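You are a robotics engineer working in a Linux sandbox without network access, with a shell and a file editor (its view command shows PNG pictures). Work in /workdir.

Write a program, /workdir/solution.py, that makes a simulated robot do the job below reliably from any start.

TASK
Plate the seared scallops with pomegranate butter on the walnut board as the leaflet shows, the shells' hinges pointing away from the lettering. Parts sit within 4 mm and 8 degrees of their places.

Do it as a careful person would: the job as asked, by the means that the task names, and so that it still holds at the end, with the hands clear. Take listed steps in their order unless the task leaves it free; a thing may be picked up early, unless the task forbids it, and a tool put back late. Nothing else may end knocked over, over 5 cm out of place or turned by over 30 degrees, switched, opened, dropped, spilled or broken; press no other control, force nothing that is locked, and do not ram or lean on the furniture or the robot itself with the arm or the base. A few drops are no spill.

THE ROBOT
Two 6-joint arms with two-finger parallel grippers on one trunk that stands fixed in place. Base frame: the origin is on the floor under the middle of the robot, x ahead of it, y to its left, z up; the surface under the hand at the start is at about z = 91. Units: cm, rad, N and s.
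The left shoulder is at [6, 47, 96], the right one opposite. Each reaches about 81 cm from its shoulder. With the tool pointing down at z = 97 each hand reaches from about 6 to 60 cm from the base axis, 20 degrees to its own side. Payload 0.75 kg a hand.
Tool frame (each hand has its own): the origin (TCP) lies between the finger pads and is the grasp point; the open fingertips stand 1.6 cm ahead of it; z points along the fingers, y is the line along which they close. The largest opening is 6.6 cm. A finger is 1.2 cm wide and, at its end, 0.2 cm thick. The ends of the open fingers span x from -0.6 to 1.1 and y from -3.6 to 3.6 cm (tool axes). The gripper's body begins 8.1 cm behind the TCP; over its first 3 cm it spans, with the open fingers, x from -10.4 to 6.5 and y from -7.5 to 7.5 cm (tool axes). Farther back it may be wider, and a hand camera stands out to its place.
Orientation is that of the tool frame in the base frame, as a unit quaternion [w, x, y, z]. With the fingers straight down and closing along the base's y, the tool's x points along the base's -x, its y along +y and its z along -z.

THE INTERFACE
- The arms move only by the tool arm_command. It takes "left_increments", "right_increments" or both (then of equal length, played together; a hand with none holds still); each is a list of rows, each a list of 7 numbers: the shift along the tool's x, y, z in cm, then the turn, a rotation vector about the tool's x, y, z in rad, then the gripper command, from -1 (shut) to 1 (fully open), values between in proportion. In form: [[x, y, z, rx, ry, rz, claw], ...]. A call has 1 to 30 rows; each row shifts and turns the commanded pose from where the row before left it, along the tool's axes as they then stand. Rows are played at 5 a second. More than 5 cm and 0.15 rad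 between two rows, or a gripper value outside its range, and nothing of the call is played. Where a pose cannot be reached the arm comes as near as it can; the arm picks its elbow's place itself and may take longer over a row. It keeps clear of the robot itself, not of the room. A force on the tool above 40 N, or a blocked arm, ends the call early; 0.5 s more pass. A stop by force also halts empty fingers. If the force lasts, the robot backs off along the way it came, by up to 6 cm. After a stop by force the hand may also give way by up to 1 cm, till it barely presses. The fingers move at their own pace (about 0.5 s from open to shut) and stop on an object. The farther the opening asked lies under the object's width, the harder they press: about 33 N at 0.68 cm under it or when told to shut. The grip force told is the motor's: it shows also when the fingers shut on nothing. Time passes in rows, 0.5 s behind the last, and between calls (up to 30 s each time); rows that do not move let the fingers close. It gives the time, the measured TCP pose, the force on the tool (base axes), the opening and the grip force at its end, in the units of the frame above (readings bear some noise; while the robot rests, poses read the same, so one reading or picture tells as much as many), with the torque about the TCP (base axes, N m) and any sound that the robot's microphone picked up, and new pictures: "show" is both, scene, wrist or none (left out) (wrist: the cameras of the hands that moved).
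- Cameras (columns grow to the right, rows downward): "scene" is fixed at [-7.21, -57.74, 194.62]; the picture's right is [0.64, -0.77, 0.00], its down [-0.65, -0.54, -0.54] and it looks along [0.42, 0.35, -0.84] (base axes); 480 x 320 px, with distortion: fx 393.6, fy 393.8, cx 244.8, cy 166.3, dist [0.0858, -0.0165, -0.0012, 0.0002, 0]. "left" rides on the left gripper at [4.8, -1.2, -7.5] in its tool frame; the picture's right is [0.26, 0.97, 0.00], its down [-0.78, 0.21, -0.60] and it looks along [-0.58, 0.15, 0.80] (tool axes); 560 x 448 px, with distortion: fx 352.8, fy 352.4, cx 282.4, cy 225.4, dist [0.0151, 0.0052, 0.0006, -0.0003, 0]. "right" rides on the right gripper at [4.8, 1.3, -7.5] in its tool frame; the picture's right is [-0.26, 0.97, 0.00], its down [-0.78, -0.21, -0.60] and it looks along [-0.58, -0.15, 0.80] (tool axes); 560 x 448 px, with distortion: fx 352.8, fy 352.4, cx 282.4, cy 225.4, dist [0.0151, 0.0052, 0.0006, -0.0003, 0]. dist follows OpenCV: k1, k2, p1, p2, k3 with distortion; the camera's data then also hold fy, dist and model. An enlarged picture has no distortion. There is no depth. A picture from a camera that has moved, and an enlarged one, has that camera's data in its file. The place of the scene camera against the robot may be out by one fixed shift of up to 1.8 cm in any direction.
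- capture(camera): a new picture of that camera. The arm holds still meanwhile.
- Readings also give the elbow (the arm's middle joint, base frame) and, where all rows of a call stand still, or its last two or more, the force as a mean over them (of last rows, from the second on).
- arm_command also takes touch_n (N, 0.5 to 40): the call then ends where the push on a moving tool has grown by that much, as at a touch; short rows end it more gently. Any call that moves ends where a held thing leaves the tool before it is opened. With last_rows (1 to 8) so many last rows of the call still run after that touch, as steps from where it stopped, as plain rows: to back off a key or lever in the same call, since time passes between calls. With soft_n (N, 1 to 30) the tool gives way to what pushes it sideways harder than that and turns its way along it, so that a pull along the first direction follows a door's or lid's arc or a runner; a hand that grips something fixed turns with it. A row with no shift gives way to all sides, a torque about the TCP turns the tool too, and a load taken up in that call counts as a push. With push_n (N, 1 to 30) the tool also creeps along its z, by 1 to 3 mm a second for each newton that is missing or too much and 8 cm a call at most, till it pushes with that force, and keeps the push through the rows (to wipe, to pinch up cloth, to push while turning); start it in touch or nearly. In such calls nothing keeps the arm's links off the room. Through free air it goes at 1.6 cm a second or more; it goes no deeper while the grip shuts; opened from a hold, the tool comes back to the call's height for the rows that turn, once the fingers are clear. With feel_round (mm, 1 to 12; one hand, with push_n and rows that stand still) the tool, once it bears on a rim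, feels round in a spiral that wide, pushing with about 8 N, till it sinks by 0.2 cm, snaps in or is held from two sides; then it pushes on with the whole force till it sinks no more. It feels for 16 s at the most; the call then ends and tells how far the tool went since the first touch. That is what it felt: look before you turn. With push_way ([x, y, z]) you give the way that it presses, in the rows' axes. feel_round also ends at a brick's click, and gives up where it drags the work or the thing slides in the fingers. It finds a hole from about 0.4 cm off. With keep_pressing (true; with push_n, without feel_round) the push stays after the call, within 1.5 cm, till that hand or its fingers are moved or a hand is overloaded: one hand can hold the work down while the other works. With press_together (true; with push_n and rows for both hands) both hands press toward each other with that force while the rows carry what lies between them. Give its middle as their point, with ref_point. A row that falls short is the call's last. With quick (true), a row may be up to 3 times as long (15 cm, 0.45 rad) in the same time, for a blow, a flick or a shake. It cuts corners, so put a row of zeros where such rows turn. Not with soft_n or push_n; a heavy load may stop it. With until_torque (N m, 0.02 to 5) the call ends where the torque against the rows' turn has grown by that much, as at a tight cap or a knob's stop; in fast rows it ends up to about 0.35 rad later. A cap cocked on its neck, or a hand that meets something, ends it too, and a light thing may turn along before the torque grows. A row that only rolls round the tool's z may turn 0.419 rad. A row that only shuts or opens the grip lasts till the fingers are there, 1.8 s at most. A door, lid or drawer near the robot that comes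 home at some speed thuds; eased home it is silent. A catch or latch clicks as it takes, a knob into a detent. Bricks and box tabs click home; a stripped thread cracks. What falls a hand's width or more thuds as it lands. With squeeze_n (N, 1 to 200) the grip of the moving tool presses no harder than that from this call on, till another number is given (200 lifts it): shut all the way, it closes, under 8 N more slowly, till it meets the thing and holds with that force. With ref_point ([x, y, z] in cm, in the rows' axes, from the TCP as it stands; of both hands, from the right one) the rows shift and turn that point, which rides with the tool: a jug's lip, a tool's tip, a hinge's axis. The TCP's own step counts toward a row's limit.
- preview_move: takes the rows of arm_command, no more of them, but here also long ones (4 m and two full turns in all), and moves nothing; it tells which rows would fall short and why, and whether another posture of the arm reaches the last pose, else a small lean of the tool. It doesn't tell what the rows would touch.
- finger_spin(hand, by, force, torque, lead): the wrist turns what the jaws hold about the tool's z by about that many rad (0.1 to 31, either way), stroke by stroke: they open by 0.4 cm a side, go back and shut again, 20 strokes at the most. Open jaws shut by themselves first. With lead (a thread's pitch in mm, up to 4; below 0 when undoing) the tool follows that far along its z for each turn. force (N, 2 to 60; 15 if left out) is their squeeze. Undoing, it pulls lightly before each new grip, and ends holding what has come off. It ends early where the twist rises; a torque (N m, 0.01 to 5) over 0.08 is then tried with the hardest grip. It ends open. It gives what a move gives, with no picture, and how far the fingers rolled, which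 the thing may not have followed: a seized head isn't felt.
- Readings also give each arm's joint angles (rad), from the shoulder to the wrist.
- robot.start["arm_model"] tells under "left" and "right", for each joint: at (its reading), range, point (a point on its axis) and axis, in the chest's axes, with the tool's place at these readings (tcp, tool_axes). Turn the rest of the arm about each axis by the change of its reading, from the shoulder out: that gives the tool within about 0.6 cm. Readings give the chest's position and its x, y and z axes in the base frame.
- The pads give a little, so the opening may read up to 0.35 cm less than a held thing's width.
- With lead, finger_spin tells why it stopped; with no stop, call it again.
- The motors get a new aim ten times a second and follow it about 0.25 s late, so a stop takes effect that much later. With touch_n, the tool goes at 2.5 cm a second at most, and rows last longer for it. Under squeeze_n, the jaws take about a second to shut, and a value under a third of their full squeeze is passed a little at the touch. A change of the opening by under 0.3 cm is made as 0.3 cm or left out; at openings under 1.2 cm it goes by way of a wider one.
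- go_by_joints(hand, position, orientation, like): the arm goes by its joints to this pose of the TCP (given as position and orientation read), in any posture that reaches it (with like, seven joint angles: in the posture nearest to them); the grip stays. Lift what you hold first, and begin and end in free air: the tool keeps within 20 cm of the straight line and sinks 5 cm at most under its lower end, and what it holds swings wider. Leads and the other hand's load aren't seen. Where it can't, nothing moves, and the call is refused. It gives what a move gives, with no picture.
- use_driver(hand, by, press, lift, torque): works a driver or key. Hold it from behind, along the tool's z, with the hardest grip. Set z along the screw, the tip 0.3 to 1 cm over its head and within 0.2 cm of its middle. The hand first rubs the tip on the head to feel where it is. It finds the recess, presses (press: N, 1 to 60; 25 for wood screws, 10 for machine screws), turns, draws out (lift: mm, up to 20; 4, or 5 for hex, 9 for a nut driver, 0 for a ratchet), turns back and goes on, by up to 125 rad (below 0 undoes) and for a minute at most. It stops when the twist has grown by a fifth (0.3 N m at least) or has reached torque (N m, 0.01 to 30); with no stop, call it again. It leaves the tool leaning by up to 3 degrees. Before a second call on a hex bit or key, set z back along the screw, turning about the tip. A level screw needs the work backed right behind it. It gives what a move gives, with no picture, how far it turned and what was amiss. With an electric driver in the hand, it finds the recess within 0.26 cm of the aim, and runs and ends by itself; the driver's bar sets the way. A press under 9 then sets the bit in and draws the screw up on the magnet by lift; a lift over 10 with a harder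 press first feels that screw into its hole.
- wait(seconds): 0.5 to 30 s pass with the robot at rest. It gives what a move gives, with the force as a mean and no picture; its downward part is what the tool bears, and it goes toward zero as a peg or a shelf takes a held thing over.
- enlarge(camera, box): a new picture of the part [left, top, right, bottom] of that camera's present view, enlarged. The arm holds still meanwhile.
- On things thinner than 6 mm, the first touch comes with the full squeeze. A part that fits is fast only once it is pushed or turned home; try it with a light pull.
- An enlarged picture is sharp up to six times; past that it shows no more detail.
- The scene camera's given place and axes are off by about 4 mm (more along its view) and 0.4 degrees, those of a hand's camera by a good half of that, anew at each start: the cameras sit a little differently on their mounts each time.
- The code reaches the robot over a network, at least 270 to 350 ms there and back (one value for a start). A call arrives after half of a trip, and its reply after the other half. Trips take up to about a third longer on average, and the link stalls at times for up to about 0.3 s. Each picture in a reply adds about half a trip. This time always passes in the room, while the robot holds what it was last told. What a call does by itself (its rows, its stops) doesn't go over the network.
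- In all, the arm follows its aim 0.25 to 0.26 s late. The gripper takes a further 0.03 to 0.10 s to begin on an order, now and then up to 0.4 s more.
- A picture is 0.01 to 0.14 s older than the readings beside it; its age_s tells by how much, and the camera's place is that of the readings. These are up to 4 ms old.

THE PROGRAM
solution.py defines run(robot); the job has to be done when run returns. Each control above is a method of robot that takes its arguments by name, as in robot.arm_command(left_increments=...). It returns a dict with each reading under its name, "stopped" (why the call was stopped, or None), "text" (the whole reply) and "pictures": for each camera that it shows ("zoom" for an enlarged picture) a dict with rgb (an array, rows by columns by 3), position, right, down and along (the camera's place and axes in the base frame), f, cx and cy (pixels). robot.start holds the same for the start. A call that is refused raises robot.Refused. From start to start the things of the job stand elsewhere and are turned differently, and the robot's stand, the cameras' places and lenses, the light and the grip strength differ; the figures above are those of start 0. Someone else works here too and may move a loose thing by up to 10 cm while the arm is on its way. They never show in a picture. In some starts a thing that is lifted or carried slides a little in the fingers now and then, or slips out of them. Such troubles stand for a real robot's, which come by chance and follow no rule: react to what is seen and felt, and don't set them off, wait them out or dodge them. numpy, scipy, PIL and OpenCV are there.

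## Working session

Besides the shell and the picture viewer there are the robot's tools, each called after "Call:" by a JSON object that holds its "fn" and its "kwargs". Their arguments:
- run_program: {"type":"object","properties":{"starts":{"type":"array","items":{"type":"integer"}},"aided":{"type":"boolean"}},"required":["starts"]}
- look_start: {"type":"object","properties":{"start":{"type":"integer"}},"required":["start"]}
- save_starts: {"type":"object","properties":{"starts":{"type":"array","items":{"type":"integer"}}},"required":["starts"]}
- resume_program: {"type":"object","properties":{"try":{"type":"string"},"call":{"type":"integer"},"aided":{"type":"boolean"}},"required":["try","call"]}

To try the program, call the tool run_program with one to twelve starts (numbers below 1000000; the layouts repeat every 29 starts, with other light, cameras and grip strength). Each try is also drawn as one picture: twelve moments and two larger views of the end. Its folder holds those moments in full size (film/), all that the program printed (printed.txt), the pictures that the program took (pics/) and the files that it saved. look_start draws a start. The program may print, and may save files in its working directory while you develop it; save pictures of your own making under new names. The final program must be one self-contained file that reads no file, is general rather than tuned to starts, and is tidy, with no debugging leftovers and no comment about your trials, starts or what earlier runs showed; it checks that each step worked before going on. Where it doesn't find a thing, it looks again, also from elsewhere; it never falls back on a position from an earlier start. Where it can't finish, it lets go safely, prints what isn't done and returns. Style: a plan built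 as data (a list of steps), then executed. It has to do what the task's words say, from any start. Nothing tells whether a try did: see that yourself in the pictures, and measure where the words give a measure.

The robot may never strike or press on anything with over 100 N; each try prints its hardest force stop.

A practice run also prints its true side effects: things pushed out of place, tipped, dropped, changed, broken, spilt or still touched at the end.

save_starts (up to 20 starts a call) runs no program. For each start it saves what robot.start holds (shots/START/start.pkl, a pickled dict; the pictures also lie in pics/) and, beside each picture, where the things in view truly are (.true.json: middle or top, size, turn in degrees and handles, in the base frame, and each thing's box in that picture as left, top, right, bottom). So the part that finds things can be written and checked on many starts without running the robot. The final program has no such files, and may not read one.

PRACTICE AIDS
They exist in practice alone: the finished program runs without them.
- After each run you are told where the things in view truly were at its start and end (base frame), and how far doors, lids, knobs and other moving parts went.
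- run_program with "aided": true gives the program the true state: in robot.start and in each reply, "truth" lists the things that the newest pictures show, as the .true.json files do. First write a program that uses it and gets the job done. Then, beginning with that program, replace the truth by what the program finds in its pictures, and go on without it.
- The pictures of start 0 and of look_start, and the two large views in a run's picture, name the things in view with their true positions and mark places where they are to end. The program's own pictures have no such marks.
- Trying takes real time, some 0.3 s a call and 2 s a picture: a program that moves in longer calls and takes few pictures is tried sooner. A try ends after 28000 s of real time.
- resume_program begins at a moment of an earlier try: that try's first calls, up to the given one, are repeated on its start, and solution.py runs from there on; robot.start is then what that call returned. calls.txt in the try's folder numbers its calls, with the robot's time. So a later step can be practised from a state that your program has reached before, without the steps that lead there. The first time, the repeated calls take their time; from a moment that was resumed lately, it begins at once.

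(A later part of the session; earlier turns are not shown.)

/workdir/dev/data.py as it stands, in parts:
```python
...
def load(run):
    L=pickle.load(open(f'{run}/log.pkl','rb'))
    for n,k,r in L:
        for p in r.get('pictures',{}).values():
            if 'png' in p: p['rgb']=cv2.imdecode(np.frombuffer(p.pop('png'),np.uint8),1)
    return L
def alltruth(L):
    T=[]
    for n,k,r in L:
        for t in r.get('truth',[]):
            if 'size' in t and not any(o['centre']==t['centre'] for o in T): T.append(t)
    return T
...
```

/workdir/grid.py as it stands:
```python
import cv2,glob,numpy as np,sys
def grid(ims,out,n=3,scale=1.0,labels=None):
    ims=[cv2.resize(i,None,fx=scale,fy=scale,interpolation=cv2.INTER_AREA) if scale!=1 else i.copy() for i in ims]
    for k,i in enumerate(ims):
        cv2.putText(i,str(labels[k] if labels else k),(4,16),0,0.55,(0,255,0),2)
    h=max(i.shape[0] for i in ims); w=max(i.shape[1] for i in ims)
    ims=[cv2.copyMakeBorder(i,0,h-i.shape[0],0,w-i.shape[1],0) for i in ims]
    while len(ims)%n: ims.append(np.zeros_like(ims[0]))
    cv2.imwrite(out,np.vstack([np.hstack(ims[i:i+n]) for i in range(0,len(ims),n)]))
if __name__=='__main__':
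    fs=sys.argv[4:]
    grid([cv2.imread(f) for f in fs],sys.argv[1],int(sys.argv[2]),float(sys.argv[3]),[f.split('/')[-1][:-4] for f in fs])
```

```bash
cd /workdir && cat dev/logger.py dev/data.py dev/e5.py
```

```text
# ---- development harness (not part of the final program)
import pickle as _pickle, traceback as _tb, time as _time
class _Logged:
    def __init__(s, robot):
        s._r = robot; s.start = robot.start; s.Refused = robot.Refused; s.log = []; s.n = 0
        s._add('start', None, robot.start)
    def _add(s, name, k, r):
        r = dict(r); r.pop('text', None) if name != 'arm_command' or not r.get('stopped') else None
        pics = {}
        for c, p in r.get('pictures', {}).items():
            p = dict(p); p['png'] = cv2.imencode('.png', p.pop('rgb'), [cv2.IMWRITE_PNG_COMPRESSION, 1])[1].tobytes(); pics[c] = p
        r['pictures'] = pics
        s.log.append((name, k, r))
    def __getattr__(s, name):
        def f(**k):
            r = getattr(s._r, name)(**k); s.n += 1
            if r.get('stopped') or 'sound' in r.get('text', '') or 'heard' in r.get('text', ''):
                print('   [call %d]' % s.n, r.get('stopped'), [l for l in r['text'].split('\n') if 'sound' in l or 'heard' in l])
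            s._add(name, k, r); return r
        return f
_run = run
def run(robot):
    global DEV
    DEV = lg = _Logged(robot); t = _time.time()
    try: _run(lg)
    except Exception: _tb.print_exc(file=__import__('sys').stdout); raise
    finally:
        _pickle.dump(lg.log, open('log.pkl', 'wb')); print('real s', round(_time.time() - t), 'calls', lg.n)
import pickle, numpy as np, cv2, sys
sys.path.insert(0,'/workdir')
np.set_printoptions(precision=2,suppress=True,linewidth=200)
def load(run):
    L=pickle.load(open(f'{run}/log.pkl','rb'))
    for n,k,r in L:
        for p in r.get('pictures',{}).values():
            if 'png' in p: p['rgb']=cv2.imdecode(np.frombuffer(p.pop('png'),np.uint8),1)
    return L
def alltruth(L):
    T=[]
    for n,k,r in L:
        for t in r.get('truth',[]):
            if 'size' in t and not any(o['centre']==t['centre'] for o in T): T.append(t)
    return T
def lib(*names):
    import glob,types
    src=''.join(open(f).read() for f in sorted(glob.glob('/workdir/src/*.py')) if not names or any(n in f for n in names))
    open('/tmp/_lib.py','w').write(src)
    m=types.ModuleType('lib'); sys.modules['lib']=m; exec(compile(src,'/tmp/_lib.py','exec'),m.__dict__); return m
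from grid import grid
SURVEY = {
 "left": [(30,2,110,-75,22),(37,7,109,-45,14),(28,14,112,-15,0),(40,22,109,-15,0),(27,30,112,5,-8),(40,36,110,40,-10),(26,44,112,-10,-10),(39,48,110,-70,-12),(27,58,112,10,-10),(40,62,110,-20,-14),(34,56,110,80,5),(42,50,110,0,-20)],
 "right": [(20,-32,114,5,-5),(23,-20,113,-15,-5),(24,-22,112,80,0),(26,-8,112,10,0),(30,-6,109,-70,0),(34,-9,109,-35,0),(30,2,109,55,18),(36,-5,109,20,12),(22,-3,110,-5,0),(28,-10,111,-100,-5)]}
PARK = {"left": (24,52,115,10,0), "right": (16,-38,116,30,0)}
class Mini:
    def __init__(s,robot):
        s.r=robot; s.cmd={h:pose(np.array(robot.start[h+'_position'])+[0,0,.65],pointing(0)) for h in HANDS}; s.claw={h:1. for h in HANDS}
    def go(s,h,a,show=None,hold=1):
        T=pose(a[:3],pointing(*a[3:]))
        if not reachable(h,T,60): print('unreachable',h,a); return
        q0,q1=joints_for(h,s.cmd[h]),joints_for(h,T); A=s.cmd[h]
        rv=rotvec(A[:3,:3].T@T[:3,:3]); n=int(max(1,np.linalg.norm(T[:3,3]-A[:3,3])/3,np.abs(q1-q0).max()/.09))+1
        Ts=[links(h,q0+(q1-q0)*t)[2] for t in np.arange(1,n+1)/n]+[T]*hold; rows=[]
        for B in Ts:
            D=inv(s.cmd[h])@B; rows.append([*map(float,D[:3,3]),*map(float,rotvec(D[:3,:3])),s.claw[h]]); s.cmd[h]=B
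        for i in range(0,len(rows),30):
            r=s.r.arm_command(**{h+'_increments':rows[i:i+30]},**({'show':show} if show and i+30>=len(rows) else {}))
        return r
def run(robot):
    m=Mini(robot)
    m.go('right',PARK['right'])
    for a in SURVEY['left']: m.go('left',a,'wrist')
    m.go('left',PARK['left'])
    for a in SURVEY['right']: m.go('right',a,'wrist')
    b=[t for t in robot.start['truth'] if 'board' in t['name']][0]['centre']; bx,by=b[:2]
    rng=np.random.default_rng(int(bx*10))
    for h in ('right','left'):
        n=0
        if h=='left': m.go('right',(24,-10,112,30,0)); m.go('right',PARK['right'])
        for k in range(3000):
            x=bx+rng.uniform(-20,-2); y=by+(rng.uniform(-20,45) if h=='left' else rng.uniform(-20,0))
            hd=np.degrees(np.arctan2(y-SHOULDER[h][1],x-6))
            a=(x,y,rng.uniform(101,103),hd+rng.uniform(-100,100)*rng.integers(2),rng.uniform(0,30))
            if reachable(h,pose(a[:3],pointing(*a[3:])),58.5):
                m.go(h,a,'wrist'); n+=1
                if n==10: break
    m.go('left',(30,20,112,0,0))
```

```bash
cd /workdir && cat sfm.py ba2.py errm.py grid.py; cat shots/0/*.true.json | head -c 5000; ls shots/0
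```

```text
from devlib import *
from scipy.optimize import least_squares
from scipy.sparse import lil_matrix
import sys
np.set_printoptions(precision=2,suppress=True,linewidth=200)
def Kd(p): return np.array([[p['f'],0,p['cx']],[0,p.get('fy',p['f']),p['cy']],[0,0,1.]]),np.array(p.get('dist',np.zeros(5)),float)
def pose(p):
    R=np.array([p['right'],p['down'],p['along']]).T; u,_,v=np.linalg.svd(R); return np.array(p['position'],float),u@v
def proj(p,C,R,X):
    K,d=Kd(p); Y=(X-C)@R; z=np.maximum(Y[...,2],1e-3); x=Y[...,0]/z; y=Y[...,1]/z
    x=np.clip(x,-3,3);y=np.clip(y,-3,3)
    r2=x*x+y*y; g=1+d[0]*r2+d[1]*r2*r2
    return np.stack([K[0,0]*(x*g+2*d[2]*x*y+d[3]*(r2+2*x*x))+K[0,2],K[1,1]*(y*g+d[2]*(r2+2*y*y)+2*d[3]*x*y)+K[1,2]],-1)
def ortho(p,C,R,z,x0,x1,y0,y1,res,img=None):
    xs=np.arange(x0,x1,res); ys=np.arange(y0,y1,res)
    X=np.stack(np.broadcast_arrays(xs[:,None],ys[None,:],z),-1)
    uv=proj(p,C,R,X).astype(np.float32)
    return cv2.remap(p['rgb'] if img is None else img,uv[...,0],uv[...,1],cv2.INTER_LINEAR),X
def views(run):
    L=pickle.load(open(f'{run}/log.pkl','rb')); V=[]
    for n,k,r in L:
        for h in('left','right'):
            if h in r.get('pictures',{}): V.append(dict(h=h,p=r['pictures'][h],r=r))
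    return V
if __name__=='__main__':
    run=sys.argv[1]; V=views(run); T=[]
    for v in V:
        for t in v['r']['truth']:
            if 'size' in t and not any(o['centre']==t['centre'] for o in T): T.append(t)
    B=[t for t in T if 'board' in t['name']][0]; bx=B['centre'][0]
    fm={}
    for h in('left','right'):
        S=np.array([v['p']['rgb'].max(2) for v in V if v['h']==h]); m=np.percentile(S,85,axis=0)<95
        fm[h]=255*(cv2.dilate(m.astype(np.uint8),np.ones((9,9)))==0).astype(np.uint8); cv2.imwrite(f'view/fm_{h}.png',fm[h])
    sift=cv2.SIFT_create(3000,contrastThreshold=0.015); res=0.06
    for v in V:
        C,R=pose(v['p']); v['C'],v['R']=C,R
        im,X=ortho(v['p'],C,R,91,bx-24,bx+6,-35,75,res); m,_=ortho(v['p'],C,R,91,bx-24,bx+6,-35,75,res,fm[v['h']])
        m=(m>250)&((X[...,2]-C[2])**2>0.16*((X-C)**2).sum(-1))
        for t in T:
            q=(X-t['centre'])@Rz(np.radians(t['yaw'])); m&=~((abs(q[...,0])<t['size'][0]/2+1.2)&(abs(q[...,1])<t['size'][1]/2+1.2))
        m=cv2.erode(m.astype(np.uint8),np.ones((7,7)))
        kp,de=sift.detectAndCompute(cv2.cvtColor(im,cv2.COLOR_RGB2GRAY),m)
        P=np.array([[bx-24+k.pt[1]*res,-35+k.pt[0]*res,91] for k in kp]).reshape(-1,3)
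        v['P']=P; v['de']=de; Y=(P-C)@R; v['ray']=Y/Y[:,2:]
    bf=cv2.BFMatcher(); M=[]
    for i,a in enumerate(V):
        for j in range(i):
            b=V[j]
            if len(a['P'])<15 or len(b['P'])<15: continue
            near=(np.linalg.norm(a['P'][:,None,:2]-b['P'][None,:,:2],axis=2)<4).astype(np.uint8)
            if near.any(1).sum()<15: continue
            g=np.array([(m[0].queryIdx,m[0].trainIdx) for m in bf.knnMatch(a['de'],b['de'],2,mask=near) if len(m)==2 and m[0].distance<0.7*m[1].distance])
            if len(g)<14: continue
            H,inl=cv2.findHomography(a['P'][g[:,0],:2],b['P'][g[:,1],:2],cv2.RANSAC,0.08)
            if H is None or inl.sum()<14: continue
            g=g[inl.ravel()>0]; g=g[np.random.permutation(len(g))[:40]]
            M.append((i,j,a['ray'][g[:,0]],b['ray'][g[:,1]]))
    print(len(V),len(M),[len(v['P']) for v in V])
    I=np.concatenate([[m[0]]*len(m[2]) for m in M]);J=np.concatenate([[m[1]]*len(m[2]) for m in M])
    A=np.vstack([m[2] for m in M]);Bq=np.vstack([m[3] for m in M])
    C0=np.array([v['C'] for v in V]);R0=np.array([v['R'] for v in V]);n=len(V)
    TCP=np.array([v['r'][v['h']+'_position'] for v in V])
    def poses(x):
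        x=x.reshape(n,6); D=Rot.from_rotvec(x[:,3:]).as_matrix()
        return TCP+x[:,:3]+np.einsum('nij,nj->ni',D,C0-TCP),D@R0
    def hit(C,R,r):
        d=np.einsum('nij,nj->ni',R,r); return (C+d*((91-C[:,2])/d[:,2])[:,None])[:,:2]
    def f(x):
        C,R=poses(x)
        return np.concatenate([((hit(C[I],R[I],A)-hit(C[J],R[J],Bq))/0.03).ravel(),(x.reshape(n,6)/[.5,.5,.5,.1,.1,.1]).ravel()])
    S=lil_matrix((2*len(I)+6*n,6*n),dtype=int)
    for c in range(6):
        for e in range(2):
            S[2*np.arange(len(I))+e,6*I+c]=1;S[2*np.arange(len(I))+e,6*J+c]=1
    S[2*len(I)+np.arange(6*n),np.arange(6*n)]=1
    from scipy.optimize._numdiff import approx_derivative,group_columns
    import scipy.sparse as sp
    G=group_columns(S); x=np.zeros(6*n)
    for it in range(15):
        r=f(x); Jm=sp.csr_matrix(approx_derivative(f,x,method='2-point',sparsity=(S,G)))
        w=np.ones(len(r)); k=2*len(I); sc=max(1.5,40*0.5**it); w[:k]=1/(1+(r[:k]/sc)**2)
        H=(Jm.T@sp.diags(w)@Jm).toarray(); dx=-np.linalg.solve(H,Jm.T@(w*r))
        # keep the overall scale (the planar residual shrinks with it)
        x+=dx
    print('rms',np.sqrt(np.median(r[:k]**2))*0.03)
    C,R=poses(x); sd=np.sqrt(np.diag(np.linalg.inv(H))).reshape(n,6); x=x.reshape(n,6)
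    for i,v in enumerate(V):
        v['Ct'],v['Rt'],v['n'],v['x']=C[i],R[i],int((I==i).sum()+(J==i).sum()),x[i]
        Rt=q2R(v['r'][v['h']+'_orientation'])
        if i%3==0: print(i,v['h'][0],v['n'],x[i,:3],np.degrees(x[i,3:]),'tool',np.degrees(Rt.T@x[i,3:]),np.array(v['r'][v['h']+'_joint angles'])[[0,1,3,4,5,6]])
        for k in('P','de','ray'): del v[k]
    pickle.dump((V,T,fm,M),open(f'{run}/sfm.pkl','wb'))
from sfm import *
import scipy.sparse as sp
from scipy.optimize._numdiff import approx_derivative,group_columns
def solve(run):
    V,T,fm,M=pickle.load(open(f'{run}/sfm.pkl','rb'))
    I=np.concatenate([[m[0]]*len(m[2]) for m in M]);J=np.concatenate([[m[1]]*len(m[2]) for m in M])
    A=np.vstack([m[2] for m in M]);Bq=np.vstack([m[3] for m in M])
    C0=np.array([v['C'] for v in V]);R0=np.array([v['R'] for v in V]);n=len(V)
    TCP=np.array([v['r'][v['h']+'_position'] for v in V])
    def poses(x):
        x=x.reshape(n,6); D=Rot.from_rotvec(x[:,3:]).as_matrix()
        return TCP+x[:,:3]+np.einsum('nij,nj->ni',D,C0-TCP),D@R0
    def hit(C,R,r):
        d=np.einsum('nij,nj->ni',R,r); return (C+d*((91-C[:,2])/d[:,2])[:,None])[:,:2]
    def f(x):
        C,R=poses(x); sc=(C[I,2]+C[J,2]-182)[:,None]/2*0.0012
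        return np.concatenate([((hit(C[I],R[I],A)-hit(C[J],R[J],Bq))/sc).ravel(),(x.reshape(n,6)/[.5,.5,.5,.1,.1,.1]).ravel()])
    S=lil_matrix((2*len(I)+6*n,6*n),dtype=int)
    for c in range(6):
        for e in range(2):
            S[2*np.arange(len(I))+e,6*I+c]=1;S[2*np.arange(len(I))+e,6*J+c]=1
    S[2*len(I)+np.arange(6*n),np.arange(6*n)]=1
    G=group_columns(S); x=np.concatenate([v['x'] for v in V])
    for it in range(8):
        r=f(x); Jm=sp.csr_matrix(approx_derivative(f,x,method='2-point',sparsity=(S,G)))
        w=np.ones(len(r)); k=2*len(I); w[:k]=1/(1+(r[:k]/1.5)**2)
        H=(Jm.T@sp.diags(w)@Jm).toarray(); x-=np.linalg.solve(H,Jm.T@(w*r))
    print('rms',np.sqrt(np.median(r[:k]**2)))
    C,R=poses(x); x=x.reshape(n,6)
    for i,v in enumerate(V): v['Ct'],v['Rt'],v['x']=C[i],R[i],x[i]
    pickle.dump((V,T,fm,M),open(f'{run}/sfm2.pkl','wb'))
    return V,T,fm
def mosaic(V,fm,z,x0,x1,y0,y1,res,minc=0.6):
    acc=0;ws=1e-6
    for v in V:
        if v['n']<200: continue
        im,X=ortho(v['p'],v['Ct'],v['Rt'],z,x0,x1,y0,y1,res); m,_=ortho(v['p'],v['Ct'],v['Rt'],z,x0,x1,y0,y1,res,fm[v['h']])
        m=(m>250)&((X[...,2]-v['Ct'][2])**2>minc**2*((X-v['Ct'])**2).sum(-1))
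        w=(m*((X[...,2]-v['Ct'][2])**2/((X-v['Ct'])**2).sum(-1))**4)[...,None]; acc=acc+w*im; ws=ws+w
    return (acc/ws).astype(np.uint8)
if __name__=='__main__':
    V,T,fm=solve(sys.argv[1])
    for v in V[::4]: print(v['h'][0],v['n'],v['x'][:3],np.degrees(v['x'][3:]))
    im=mosaic(V,fm,93,26,58,-28,62,0.06)
    cv2.imwrite('view/a.png',im[::-1,::-1,::-1])
from sfm import *
def frames(h,q):
    A=Rz(q[0]); e=SH[h]+A@Ry(q[1]+OFF)@[0,0,L1]; F=A@Ry(q[1]+q[2]); w=e+F@[0,0,L2]
    G=F@Rz(q[3]); R=G@Ry(q[4])@Rz(q[5])
    ax=np.array([[0,0,1],A[:,1],A[:,1],F[:,2],G[:,1],R[:,2]]); pt=np.array([SH[h],SH[h],e,w,w,w])
    return ax,pt,w+L3*R[:,2],R,e,w
def jq(h,r):
    q=np.array(r[h+'_joint angles'])[[0,1,3,4,5,6]]
    return q*([-1,1,1,-1,1,-1] if h=='left' else 1)
if __name__=='__main__':
  V,T,fm,M=pickle.load(open(sys.argv[1]+'/sfm2.pkl','rb'))
  for h in('left','right'):
    W=[v for v in V if v['h']==h]
    rows=[];ys=[];prev=None;names=None
    for v in W:
        q=jq(h,v['r']); ax,pt,p,R,e,w=frames(h,q)
        sg=np.zeros(6) if prev is None else np.sign(q-prev); prev=q
        if v['n']<500: continue
        Jc=np.vstack([np.cross(ax,p-pt).T,ax.T])
        g=np.array([0,0,-1.])
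        tq=lambda j,c: ax[j]@np.cross(c-pt[j],g)/30
        cols={}
        for j in range(6): cols[f'o{j}']=Jc[:,j]
        for j in range(3):
            cols[f'b{j}']=np.eye(6)[j]*50
            cols[f'cp{j}']=np.r_[R[:,j]*50,0,0,0]
            cols[f'cr{j}']=np.r_[0,0,0,R[:,j]]
        for j in range(2): a=np.eye(3)[j]; cols[f'br{j}']=np.r_[np.cross(a,p-SH[h]),a]
        hand=w+R@[-1,0,8]
        cols['g1']=Jc[:,1]*(tq(1,hand)*1.2+tq(1,e)*1.0+tq(1,(e+w)/2)*.8)
        cols['g2']=Jc[:,2]*(tq(2,hand)*1.2+tq(2,(e+w)/2)*.8)
        for j in (3,4): cols[f'g{j}']=Jc[:,j]*tq(j,hand); cols[f'gx{j}']=Jc[:,j]*(ax[j]@np.cross(R[:,0],g))
        for j in range(6): cols[f's{j}']=Jc[:,j]*sg[j]
        for j in range(6): cols[f'k{j}']=Jc[:,j]*q[j]
        for j in range(6): cols[f'c{j}']=Jc[:,j]*np.cos(2*q[j]); cols[f'd{j}']=Jc[:,j]*np.sin(2*q[j])
        names=list(cols); rows.append(np.array(list(cols.values())).T); ys.append(v['x'])
    A=np.array(rows); y=np.array(ys); wt=np.array([1,1,1,20,20,20.])
    print(h,len(y),'sd',y.std(0)*[1,1,1,57.3,57.3,57.3])
    for sel in(['o','b','cp','cr'],['o','b','cp','cr','g'],['o','b','cp','cr','g','s'],['o','b','cp','cr','g','s','k'],['o','b','c','g','s','k','d']):
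        k=[i for i,n in enumerate(names) if any(n.startswith(s) for s in sel)]
        Aw=(A[:,:,k]*wt[None,:,None]).reshape(-1,len(k)); c=np.linalg.solve(Aw.T@Aw+np.eye(len(k))*1.0,Aw.T@(y*wt).ravel())
        res=y-A[:,:,k]@c
        print(sel,res.std(0)*[10,10,10,57.3,57.3,57.3]); 
        if len(sel)==6: print({names[i]:round(float(np.degrees(a)),2) for i,a in zip(k,c)})
import cv2,glob,numpy as np,sys
def grid(ims,out,n=3,scale=1.0,labels=None):
    ims=[cv2.resize(i,None,fx=scale,fy=scale,interpolation=cv2.INTER_AREA) if scale!=1 else i.copy() for i in ims]
    for k,i in enumerate(ims):
        cv2.putText(i,str(labels[k] if labels else k),(4,16),0,0.55,(0,255,0),2)
    h=max(i.shape[0] for i in ims); w=max(i.shape[1] for i in ims)
    ims=[cv2.copyMakeBorder(i,0,h-i.shape[0],0,w-i.shape[1],0) for i in ims]
    while len(ims)%n: ims.append(np.zeros_like(ims[0]))
    cv2.imwrite(out,np.vstack([np.hstack(ims[i:i+n]) for i in range(0,len(ims),n)]))
if __name__=='__main__':
    fs=sys.argv[4:]
    grid([cv2.imread(f) for f in fs],sys.argv[1],int(sys.argv[2]),float(sys.argv[3]),[f.split('/')[-1][:-4] for f in fs])
pics
start.pklcat: 'shots/0/*.true.json': No such file or directory
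```

```bash
cd /workdir && cat > /tmp/a.py <<'E'
import sys; sys.path.insert(0,'/workdir/dev')
from data import *
L=load('runs/009_start1')
print(L[0][2].keys())
for n,k,r in L[:6]:
    print(n, {a:(b if a not in('pictures','truth','arm_model') else list(b)[:3]) for a,b in r.items() if a!='truth'})
p=[r['pictures'] for n,k,r in L if r['pictures']][1]
for c,v in p.items(): print(c,{a:b for a,b in v.items() if a!='rgb'})
for t in alltruth(L): print(t)
ims=[list(r['pictures'].values())[0]['rgb'] for n,k,r in L[1:] if r['pictures']]
print(len(ims))
import inspect; print(inspect.getsource(grid))
E
python3 /tmp/a.py
```

```text
dict_keys(['stopped', 'clock', 'left_position', 'left_orientation', 'left_wrist_force', 'left_moment', 'left_width', 'left_grasp_force', 'left_joint angles', 'left_elbow', 'right_position', 'right_orientation', 'right_wrist_force', 'right_moment', 'right_width', 'right_grasp_force', 'right_joint angles', 'right_elbow', 'chest position', 'chest axes', 'truth', 'pictures', 'arm_model'])
start {'stopped': None, 'clock': 0.0, 'left_position': [27.51, 8.86, 112.38], 'left_orientation': [-0.003, 0.003, 1.0, 0.006], 'left_wrist_force': [0.7, 0.0, -0.3], 'left_moment': [0.02, 0.05, 0.0], 'left_width': 6.6, 'left_grasp_force': 0.1, 'left_joint angles': [1.058, 0.349, 0.0, 0.876, 0.002, 1.932, 1.052], 'left_elbow': [13.81, 33.22, 122.2], 'right_position': [27.17, -9.78, 114.37], 'right_orientation': [-0.003, -0.003, 1.0, -0.006], 'right_wrist_force': [-0.8, 0.2, -0.1], 'right_moment': [-0.04, -0.04, -0.03], 'right_width': 6.6, 'right_grasp_force': 0.1, 'right_joint angles': [1.052, 0.342, 0.0, 0.813, 0.0, 2.0, 1.047], 'right_elbow': [13.7, -33.42, 122.29], 'chest position': [0.01, 0.0, 96.0], 'chest axes': [[1.0, -0.0002, 0.0], [0.0002, 1.0, 0.0], [0.0, 0.0, 1.0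]], 'pictures': ['scene', 'right', 'left'], 'arm_model': ['left', 'right']}
arm_command {'stopped': None, 'clock': 3.4, 'left_position': [27.5, 8.85, 112.41], 'left_orientation': [-0.004, 0.003, 1.0, 0.005], 'left_wrist_force': [-2.8, 5.5, -5.5], 'left_moment': [-0.11, -0.14, 0.01], 'left_width': 6.6, 'left_grasp_force': 0.0, 'left_joint angles': [1.058, 0.349, 0.0, 0.874, 0.002, 1.932, 1.052], 'left_elbow': [13.81, 33.22, 122.2], 'right_position': [16.17, -38.04, 115.84], 'right_orientation': [0.0, -0.259, 0.966, 0.0], 'right_wrist_force': [2.5, 2.5, 5.8], 'right_moment': [-0.08, 0.01, -0.03], 'right_width': 6.6, 'right_grasp_force': 0.1, 'right_joint angles': [0.723, -0.661, 0.0, 1.803, 0.0, 2.0, 0.199], 'right_elbow': [-4.31, -56.11, 123.29], "right joints allow a turn about the tool's z of": [2.793, -3.142], 'chest position': [0.01, 0.0, 96.0], 'chest axes': [[1.0, 0.0, 0.0], [0.0, 1.0, 0.0], [0.0, 0.0, 1.0]], 'pictures': []}
arm_command {'stopped': None, 'clock': 7.4, 'left_position': [30.03, 1.81, 108.37], 'left_orientation': [0.137, 0.6, 0.781, -0.107], 'left_wrist_force': [7.5, -14.0, 5.3], 'left_moment': [0.28, 0.08, 0.03], 'left_width': 6.6, 'left_grasp_force': 0.1, 'left_joint angles': [1.045, 0.312, 0.0, 1.11, 0.094, 1.382, -0.267], 'left_elbow': [13.49, 34.09, 122.71], 'right_position': [16.15, -38.06, 115.79], 'right_orientation': [-0.001, -0.259, 0.966, 0.0], 'right_wrist_force': [2.3, 2.3, 5.1], 'right_moment': [-0.04, 0.0, -0.07], 'right_width': 6.6, 'right_grasp_force': 0.0, 'right_joint angles': [0.723, -0.661, 0.0, 1.806, 0.0, 2.0, 0.199], 'right_elbow': [-4.31, -56.11, 123.29], "left joints allow a turn about the tool's z of": [2.793, -3.316], 'chest position': [0.01, 0.0, 96.0], 'chest axes': [[1.0, 0.0, 0.0], [0.0, 1.0, 0.0], [0.0, 0.0, 1.0]], 'pictures':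 ['left']}
arm_command {'stopped': None, 'clock': 9.6, 'left_position': [36.87, 7.06, 108.39], 'left_orientation': [0.107, 0.385, 0.915, -0.047], 'left_wrist_force': [-7.0, 8.9, -5.5], 'left_moment': [-0.28, -0.13, -0.02], 'left_width': 6.6, 'left_grasp_force': 0.1, 'left_joint angles': [0.923, 0.374, 0.0, 0.991, -0.024, 1.545, 0.124], 'left_elbow': [16.01, 33.8, 121.7], 'right_position': [16.13, -38.07, 115.74], 'right_orientation': [-0.001, -0.259, 0.966, -0.001], 'right_wrist_force': [1.0, 2.8, 5.0], 'right_moment': [-0.04, 0.0, -0.04], 'right_width': 6.6, 'right_grasp_force': 0.1, 'right_joint angles': [0.723, -0.661, 0.0, 1.806, 0.0, 2.0, 0.199], 'right_elbow': [-4.31, -56.11, 123.29], "left joints allow a turn about the tool's z of": [3.142, -2.793], 'chest position': [0.01, 0.0, 96.0], 'chest axes': [[1.0, 0.0, 0.0], [0.0, 1.0, 0.0], [0.0, 0.0, 1.0]], 'pictures': ['left']}
arm_command {'stopped': None, 'clock': 12.2, 'left_position': [28.34, 13.86, 110.89], 'left_orientation': [-0.005, 0.133, 0.991, 0.006], 'left_wrist_force': [8.1, -10.6, 5.5], 'left_moment': [-0.14, -0.26, 0.0], 'left_width': 6.6, 'left_grasp_force': 0.0, 'left_joint angles': [0.977, 0.171, 0.0, 1.189, 0.0, 1.799, 0.709], 'left_elbow': [12.1, 37.9, 124.59], 'right_position': [16.13, -38.08, 115.72], 'right_orientation': [-0.001, -0.259, 0.966, -0.001], 'right_wrist_force': [1.7, 1.1, 3.1], 'right_moment': [-0.04, 0.02, -0.01], 'right_width': 6.6, 'right_grasp_force': 0.1, 'right_joint angles': [0.723, -0.663, 0.0, 1.808, 0.0, 2.0, 0.199], 'right_elbow': [-4.31, -56.11, 123.29], "left joints allow a turn about the tool's z of": [3.665, -2.269], 'chest position': [0.01, 0.0, 96.0], 'chest axes': [[1.0, 0.0, 0.0], [0.0, 1.0, 0.0], [0.0, 0.0, 1.0]], 'pictures': ['left']}
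arm_command {'stopped': None, 'clock': 14.3, 'left_position': [39.7, 22.15, 108.52], 'left_orientation': [-0.007, 0.13, 0.991, 0.003], 'left_wrist_force': [-7.7, 6.0, -3.5], 'left_moment': [0.16, 0.25, 0.02], 'left_width': 6.6, 'left_grasp_force': 0.0, 'left_joint angles': [0.635, 0.227, 0.0, 1.19, 0.002, 1.74, 0.374], 'left_elbow': [16.1, 39.59, 123.9], 'right_position': [16.12, -38.09, 115.7], 'right_orientation': [-0.001, -0.259, 0.966, -0.001], 'right_wrist_force': [1.2, 2.2, 2.9], 'right_moment': [-0.04, -0.03, -0.02], 'right_width': 6.6, 'right_grasp_force': 0.1, 'right_joint angles': [0.723, -0.663, 0.0, 1.808, 0.0, 2.0, 0.199], 'right_elbow': [-4.31, -56.11, 123.29], "left joints allow a turn about the tool's z of": [3.316, -2.618], 'chest position': [0.01, 0.0, 96.0], 'chest axes': [[1.0, 0.0, 0.0], [0.0, 1.0, 0.0], [0.0, 0.0, 1.0]], 'pictures': ['left']}
left {'position': array([ 26.95,   8.29, 113.76]), 'right': array([ 0.87,  0.48, -0.09]), 'down': array([ 0.34, -0.45,  0.83]), 'along': array([ 0.36, -0.75, -0.56]), 'f': 352.8, 'cx': 282.4, 'cy': 225.4, 'fy': 352.4, 'dist': array([ 0.02,  0.01,  0.  , -0.  ,  0.  ]), 'model': 'radial', 'age_s': 0.122}
{'name': 'walnut serving board', 'centre': [42.4, 11.0, 92.0], 'size': [38.0, 11.5, 2.0], 'yaw': -91.0, 'tilt': 0, 'foot_top_z': [91.0, 93.0]}
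{'name': 'shell dish', 'centre': [44.5, 38.6, 92.2], 'size': [7.3, 7.9, 2.4], 'yaw': -157.0, 'tilt': 0, 'foot_top_z': [91.0, 93.4]}
{'name': 'seared king scallop', 'centre': [30.5, 26.2, 92.7], 'size': [3.9, 3.8, 2.6], 'yaw': -90.0, 'tilt': 0, 'foot_top_z': [91.4, 94.0]}
{'name': 'pomegranate butter pat', 'centre': [29.4, -18.4, 91.6], 'size': [2.4, 2.4, 1.2], 'yaw': 137.0, 'tilt': 0, 'foot_top_z': [91.0, 92.2]}
{'name': 'shell dish', 'centre': [31.9, 40.3, 92.2], 'size': [7.3, 7.9, 2.4], 'yaw': -128.0, 'tilt': 0, 'foot_top_z': [91.0, 93.4]}
{'name': 'seared king scallop', 'centre': [30.5, 19.0, 92.7], 'size': [3.9, 3.8, 2.6], 'yaw': -20.0, 'tilt': 0, 'foot_top_z': [91.4, 94.0]}
{'name': 'pomegranate butter pat', 'centre': [26.9, -12.6, 92.1], 'size': [2.4, 2.4, 1.2], 'yaw': 30.0, 'tilt': 26, 'foot_top_z': [90.8, 93.3]}
{'name': 'shell dish', 'centre': [29.5, 52.0, 92.2], 'size': [7.3, 7.9, 2.4], 'yaw': 92.0, 'tilt': 0, 'foot_top_z': [91.0, 93.4]}
{'name': 'seared king scallop', 'centre': [30.5, 11.8, 92.7], 'size': [3.9, 3.8, 2.6], 'yaw': 50.0, 'tilt': 0, 'foot_top_z': [91.4, 94.0]}
{'name': 'pomegranate butter pat', 'centre': [25.3, 4.8, 91.6], 'size': [2.4, 2.4, 1.2], 'yaw': -57.0, 'tilt': 0, 'foot_top_z': [91.0, 92.2]}
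{'name': 'pomegranate jelly cup', 'centre': [48.1, -17.3, 92.8], 'size': [4.4, 4.4, 3.7], 'yaw': -93.0, 'tilt': 0, 'foot_top_z': [91.0, 94.7]}
{'name': 'lemon half', 'centre': [40.8, -13.6, 92.5], 'size': [4.7, 4.7, 3.0], 'yaw': -180.0, 'tilt': 0, 'foot_top_z': [91.0, 94.0]}
{'name': 'steel resting tray', 'centre': [30.5, 19.0, 91.4], 'size': [23.0, 8.0, 0.9], 'yaw': -90.0, 'tilt': 0, 'foot_top_z': [91.0, 91.9]}
{'name': 'butter slate', 'centre': [30.5, -4.3, 91.3], 'size': [17.0, 6.0, 0.7], 'yaw': -90.0, 'tilt': 0, 'foot_top_z': [91.0, 91.7]}
{'name': 'measuring jug', 'centre': [62.5, -21.0, 98.2], 'size': [17.3, 12.0, 14.5], 'yaw': 20.0, 'tilt': 0, 'foot_top_z': [91.0, 105.5], 'handles': [[70.0, -18.3, 99.0]]}
{'name': 'leaflet', 'centre': [40.4, -45.0, 104.3], 'size': [42.0, 19.3, 26.5], 'yaw': -90.0, 'tilt': 0, 'foot_top_z': [91.0, 117.5]}
{'name': 'steel roll-top box', 'centre': [70.6, 8.5, 100.2], 'size': [38.0, 26.2, 18.5], 'yaw': 90.0, 'tilt': 0, 'foot_top_z': [91.0, 109.5]}
{'name': 'pepper mill', 'centre': [73.9, 42.8, 97.9], 'size': [6.3, 6.3, 13.8], 'yaw': -90.0, 'tilt': 0, 'foot_top_z': [91.0, 104.8]}
{'name': 'pomegranate', 'centre': [60.0, -34.5, 95.4], 'size': [8.4, 8.6, 8.9], 'yaw': -90.0, 'tilt': 0, 'foot_top_z': [91.0, 99.9]}
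{'name': 'salt mill', 'centre': [74.1, 36.2, 97.9], 'size': [6.3, 6.3, 13.8], 'yaw': -90.0, 'tilt': 0, 'foot_top_z': [91.0, 104.8]}
42
def grid(ims,out,n=3,scale=1.0,labels=None):
    ims=[cv2.resize(i,None,fx=scale,fy=scale,interpolation=cv2.INTER_AREA) if scale!=1 else i.copy() for i in ims]
    for k,i in enumerate(ims):
        cv2.putText(i,str(labels[k] if labels else k),(4,16),0,0.55,(0,255,0),2)
    h=max(i.shape[0] for i in ims); w=max(i.shape[1] for i in ims)
    ims=[cv2.copyMakeBorder(i,0,h-i.shape[0],0,w-i.shape[1],0) for i in ims]
    while len(ims)%n: ims.append(np.zeros_like(ims[0]))
    cv2.imwrite(out,np.vstack([np.hstack(ims[i:i+n]) for i in range(0,len(ims),n)]))
```

```bash
cd /workdir && cat > /tmp/a.py <<'E'
import sys; sys.path.insert(0,'/workdir/dev')
from data import *
L=load('runs/009_start1')
ims=[list(r['pictures'].values())[0]['rgb'][...,::-1] for n,k,r in L[1:] if r['pictures']]
grid(ims[:24],'view/a.png',6,0.55)
E
python3 /tmp/a.py
```

```text
(no output)
```

View /workdir/view/a.png

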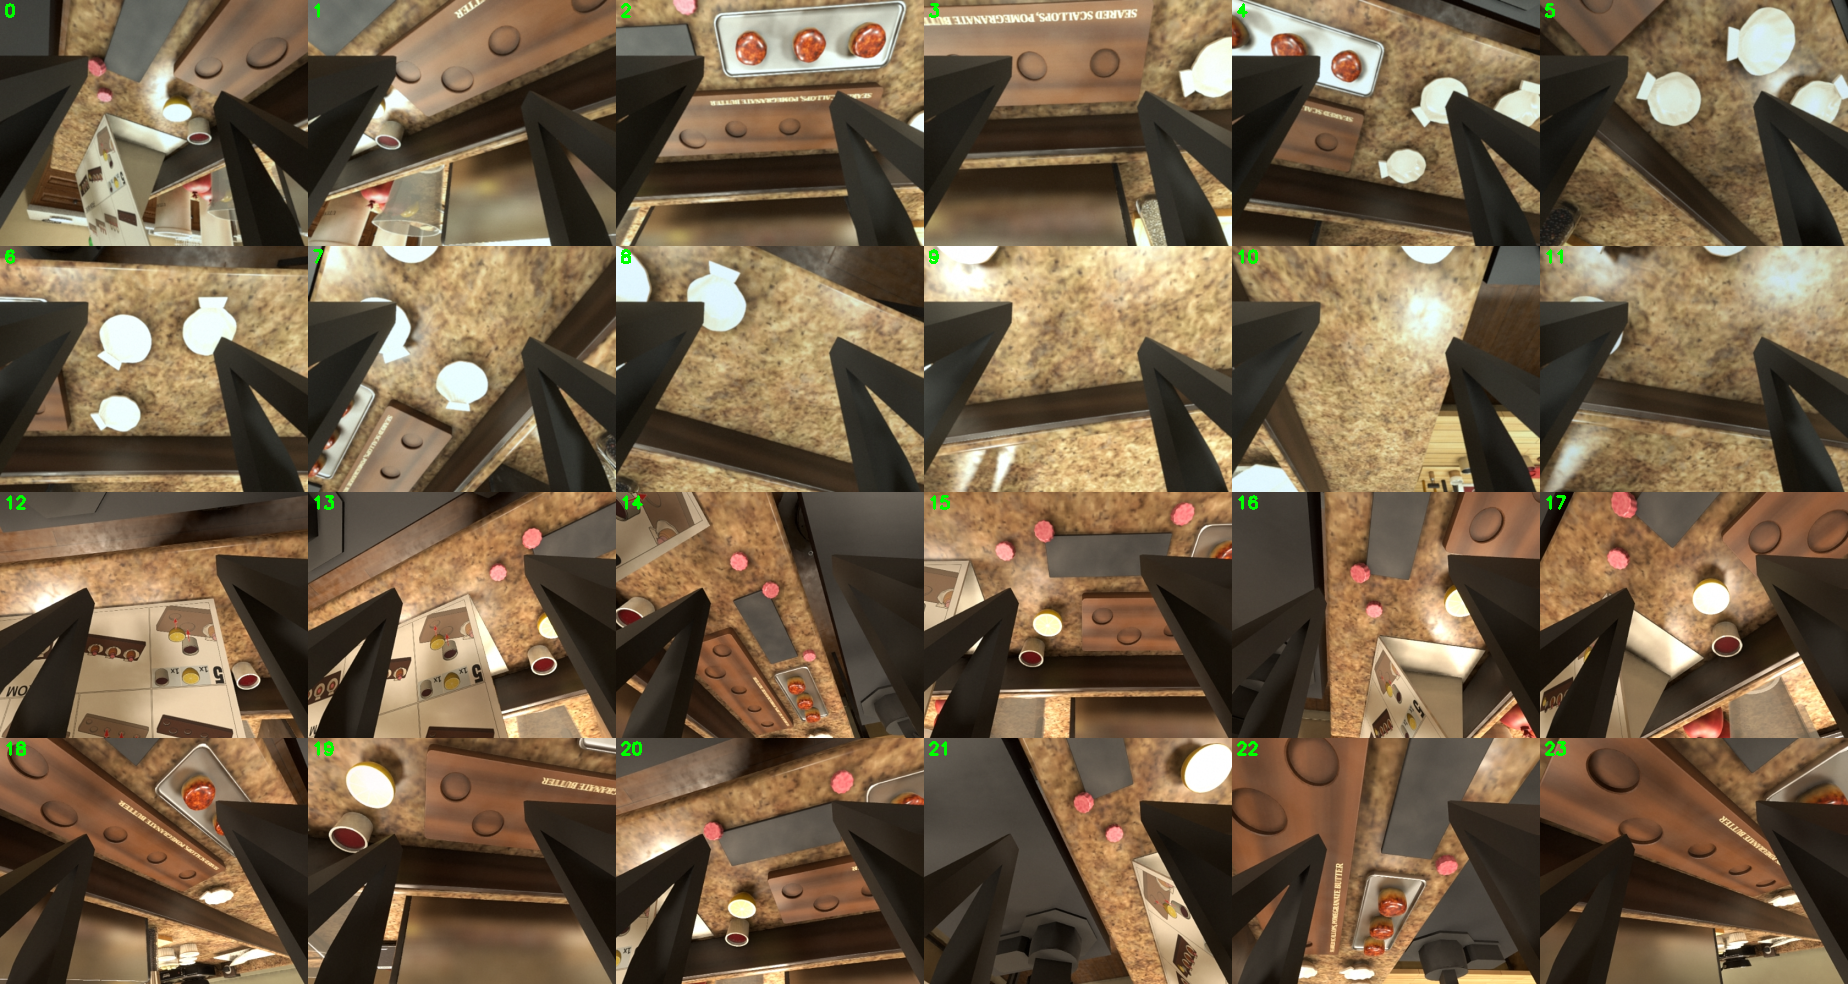

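```bash
cd /workdir && cat dev/e6.py; cat > /tmp/a.py <<'E'
import sys; sys.path.insert(0,'/workdir/dev')
from data import *
L=load('runs/010_start9')
for i,(n,k,r) in enumerate(L): print(i,n,list(r['pictures']),r.get('left_width'),r.get('right_width'))
ims=[r['pictures']['left']['rgb'][...,::-1] for n,k,r in L[1:] if 'left' in r['pictures'] and n=='arm_command']
ims=[(255*(i/255.)**0.5).astype(np.uint8) for i in ims]
print(len(ims))
grid(ims[-5:],'view/a.png',3,1.15)
E
python3 /tmp/a.py
```

```text
def run(robot):
    m=Mini(robot)
    m.go('right',PARK['right'])
    m.go('left',(30,15,108,0,0))
    m.go('right',(26,-18,112,30,30))
    r=m.go('right',(27,-12,112,90,70),'wrist')
    m.go('left',(30,15,108,90,0)); r=robot.capture(camera='right')
    m.go('left',(30,15,108,-90,0)); r=robot.capture(camera='right')
    m.go('left',(30,8,106,0,0)); r=robot.capture(camera='right')
    m.go('left',(30,8,106,-90,0)); r=robot.capture(camera='right')
    m.claw['left']=-1; m.go('left',(30,8,106,-90,0),hold=5); r=robot.capture(camera='right')
    for h in HANDS:
        m.go('right',PARK['right'])
        m.go(h,(30,45,103,0,0) if h=='left' else (30,-12,103,0,0))
        for c in (1,0.5,0,-0.5,-1):
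            m.claw[h]=c; m.go(h,(30,45,103,0,0) if h=='left' else (30,-12,103,0,0),'wrist',hold=5)
    r=robot.enlarge(camera='scene',box=[270,100,480,290])
0 start ['scene', 'right', 'left'] 6.61 6.61
1 arm_command [] 6.61 6.61
2 arm_command [] 6.61 6.61
3 arm_command [] 6.61 6.61
4 arm_command ['right'] 6.61 6.61
5 arm_command [] 6.61 6.61
6 capture ['right'] None None
7 arm_command [] 6.61 6.61
8 arm_command [] 6.61 6.61
9 capture ['right'] None None
10 arm_command [] 6.61 6.61
11 capture ['right'] None None
12 arm_command [] 6.61 6.61
13 capture ['right'] None None
14 arm_command [] 0.0 6.61
15 capture ['right'] None None
16 arm_command [] 0.0 6.61
17 arm_command [] 0.0 6.61
18 arm_command ['left'] 6.57 6.61
19 arm_command ['left'] 4.98 6.61
20 arm_command ['left'] 3.27 6.61
21 arm_command ['left'] 1.67 6.61
22 arm_command ['left'] 0.0 6.61
23 arm_command [] 0.0 6.61
24 arm_command [] 0.0 6.61
25 arm_command ['right'] 0.0 6.61
26 arm_command ['right'] 0.0 5.02
27 arm_command ['right'] 0.0 3.31
28 arm_command ['right'] 0.0 1.71
29 arm_command ['right'] 0.0 0.0
30 enlarge ['zoom'] None None
5
```

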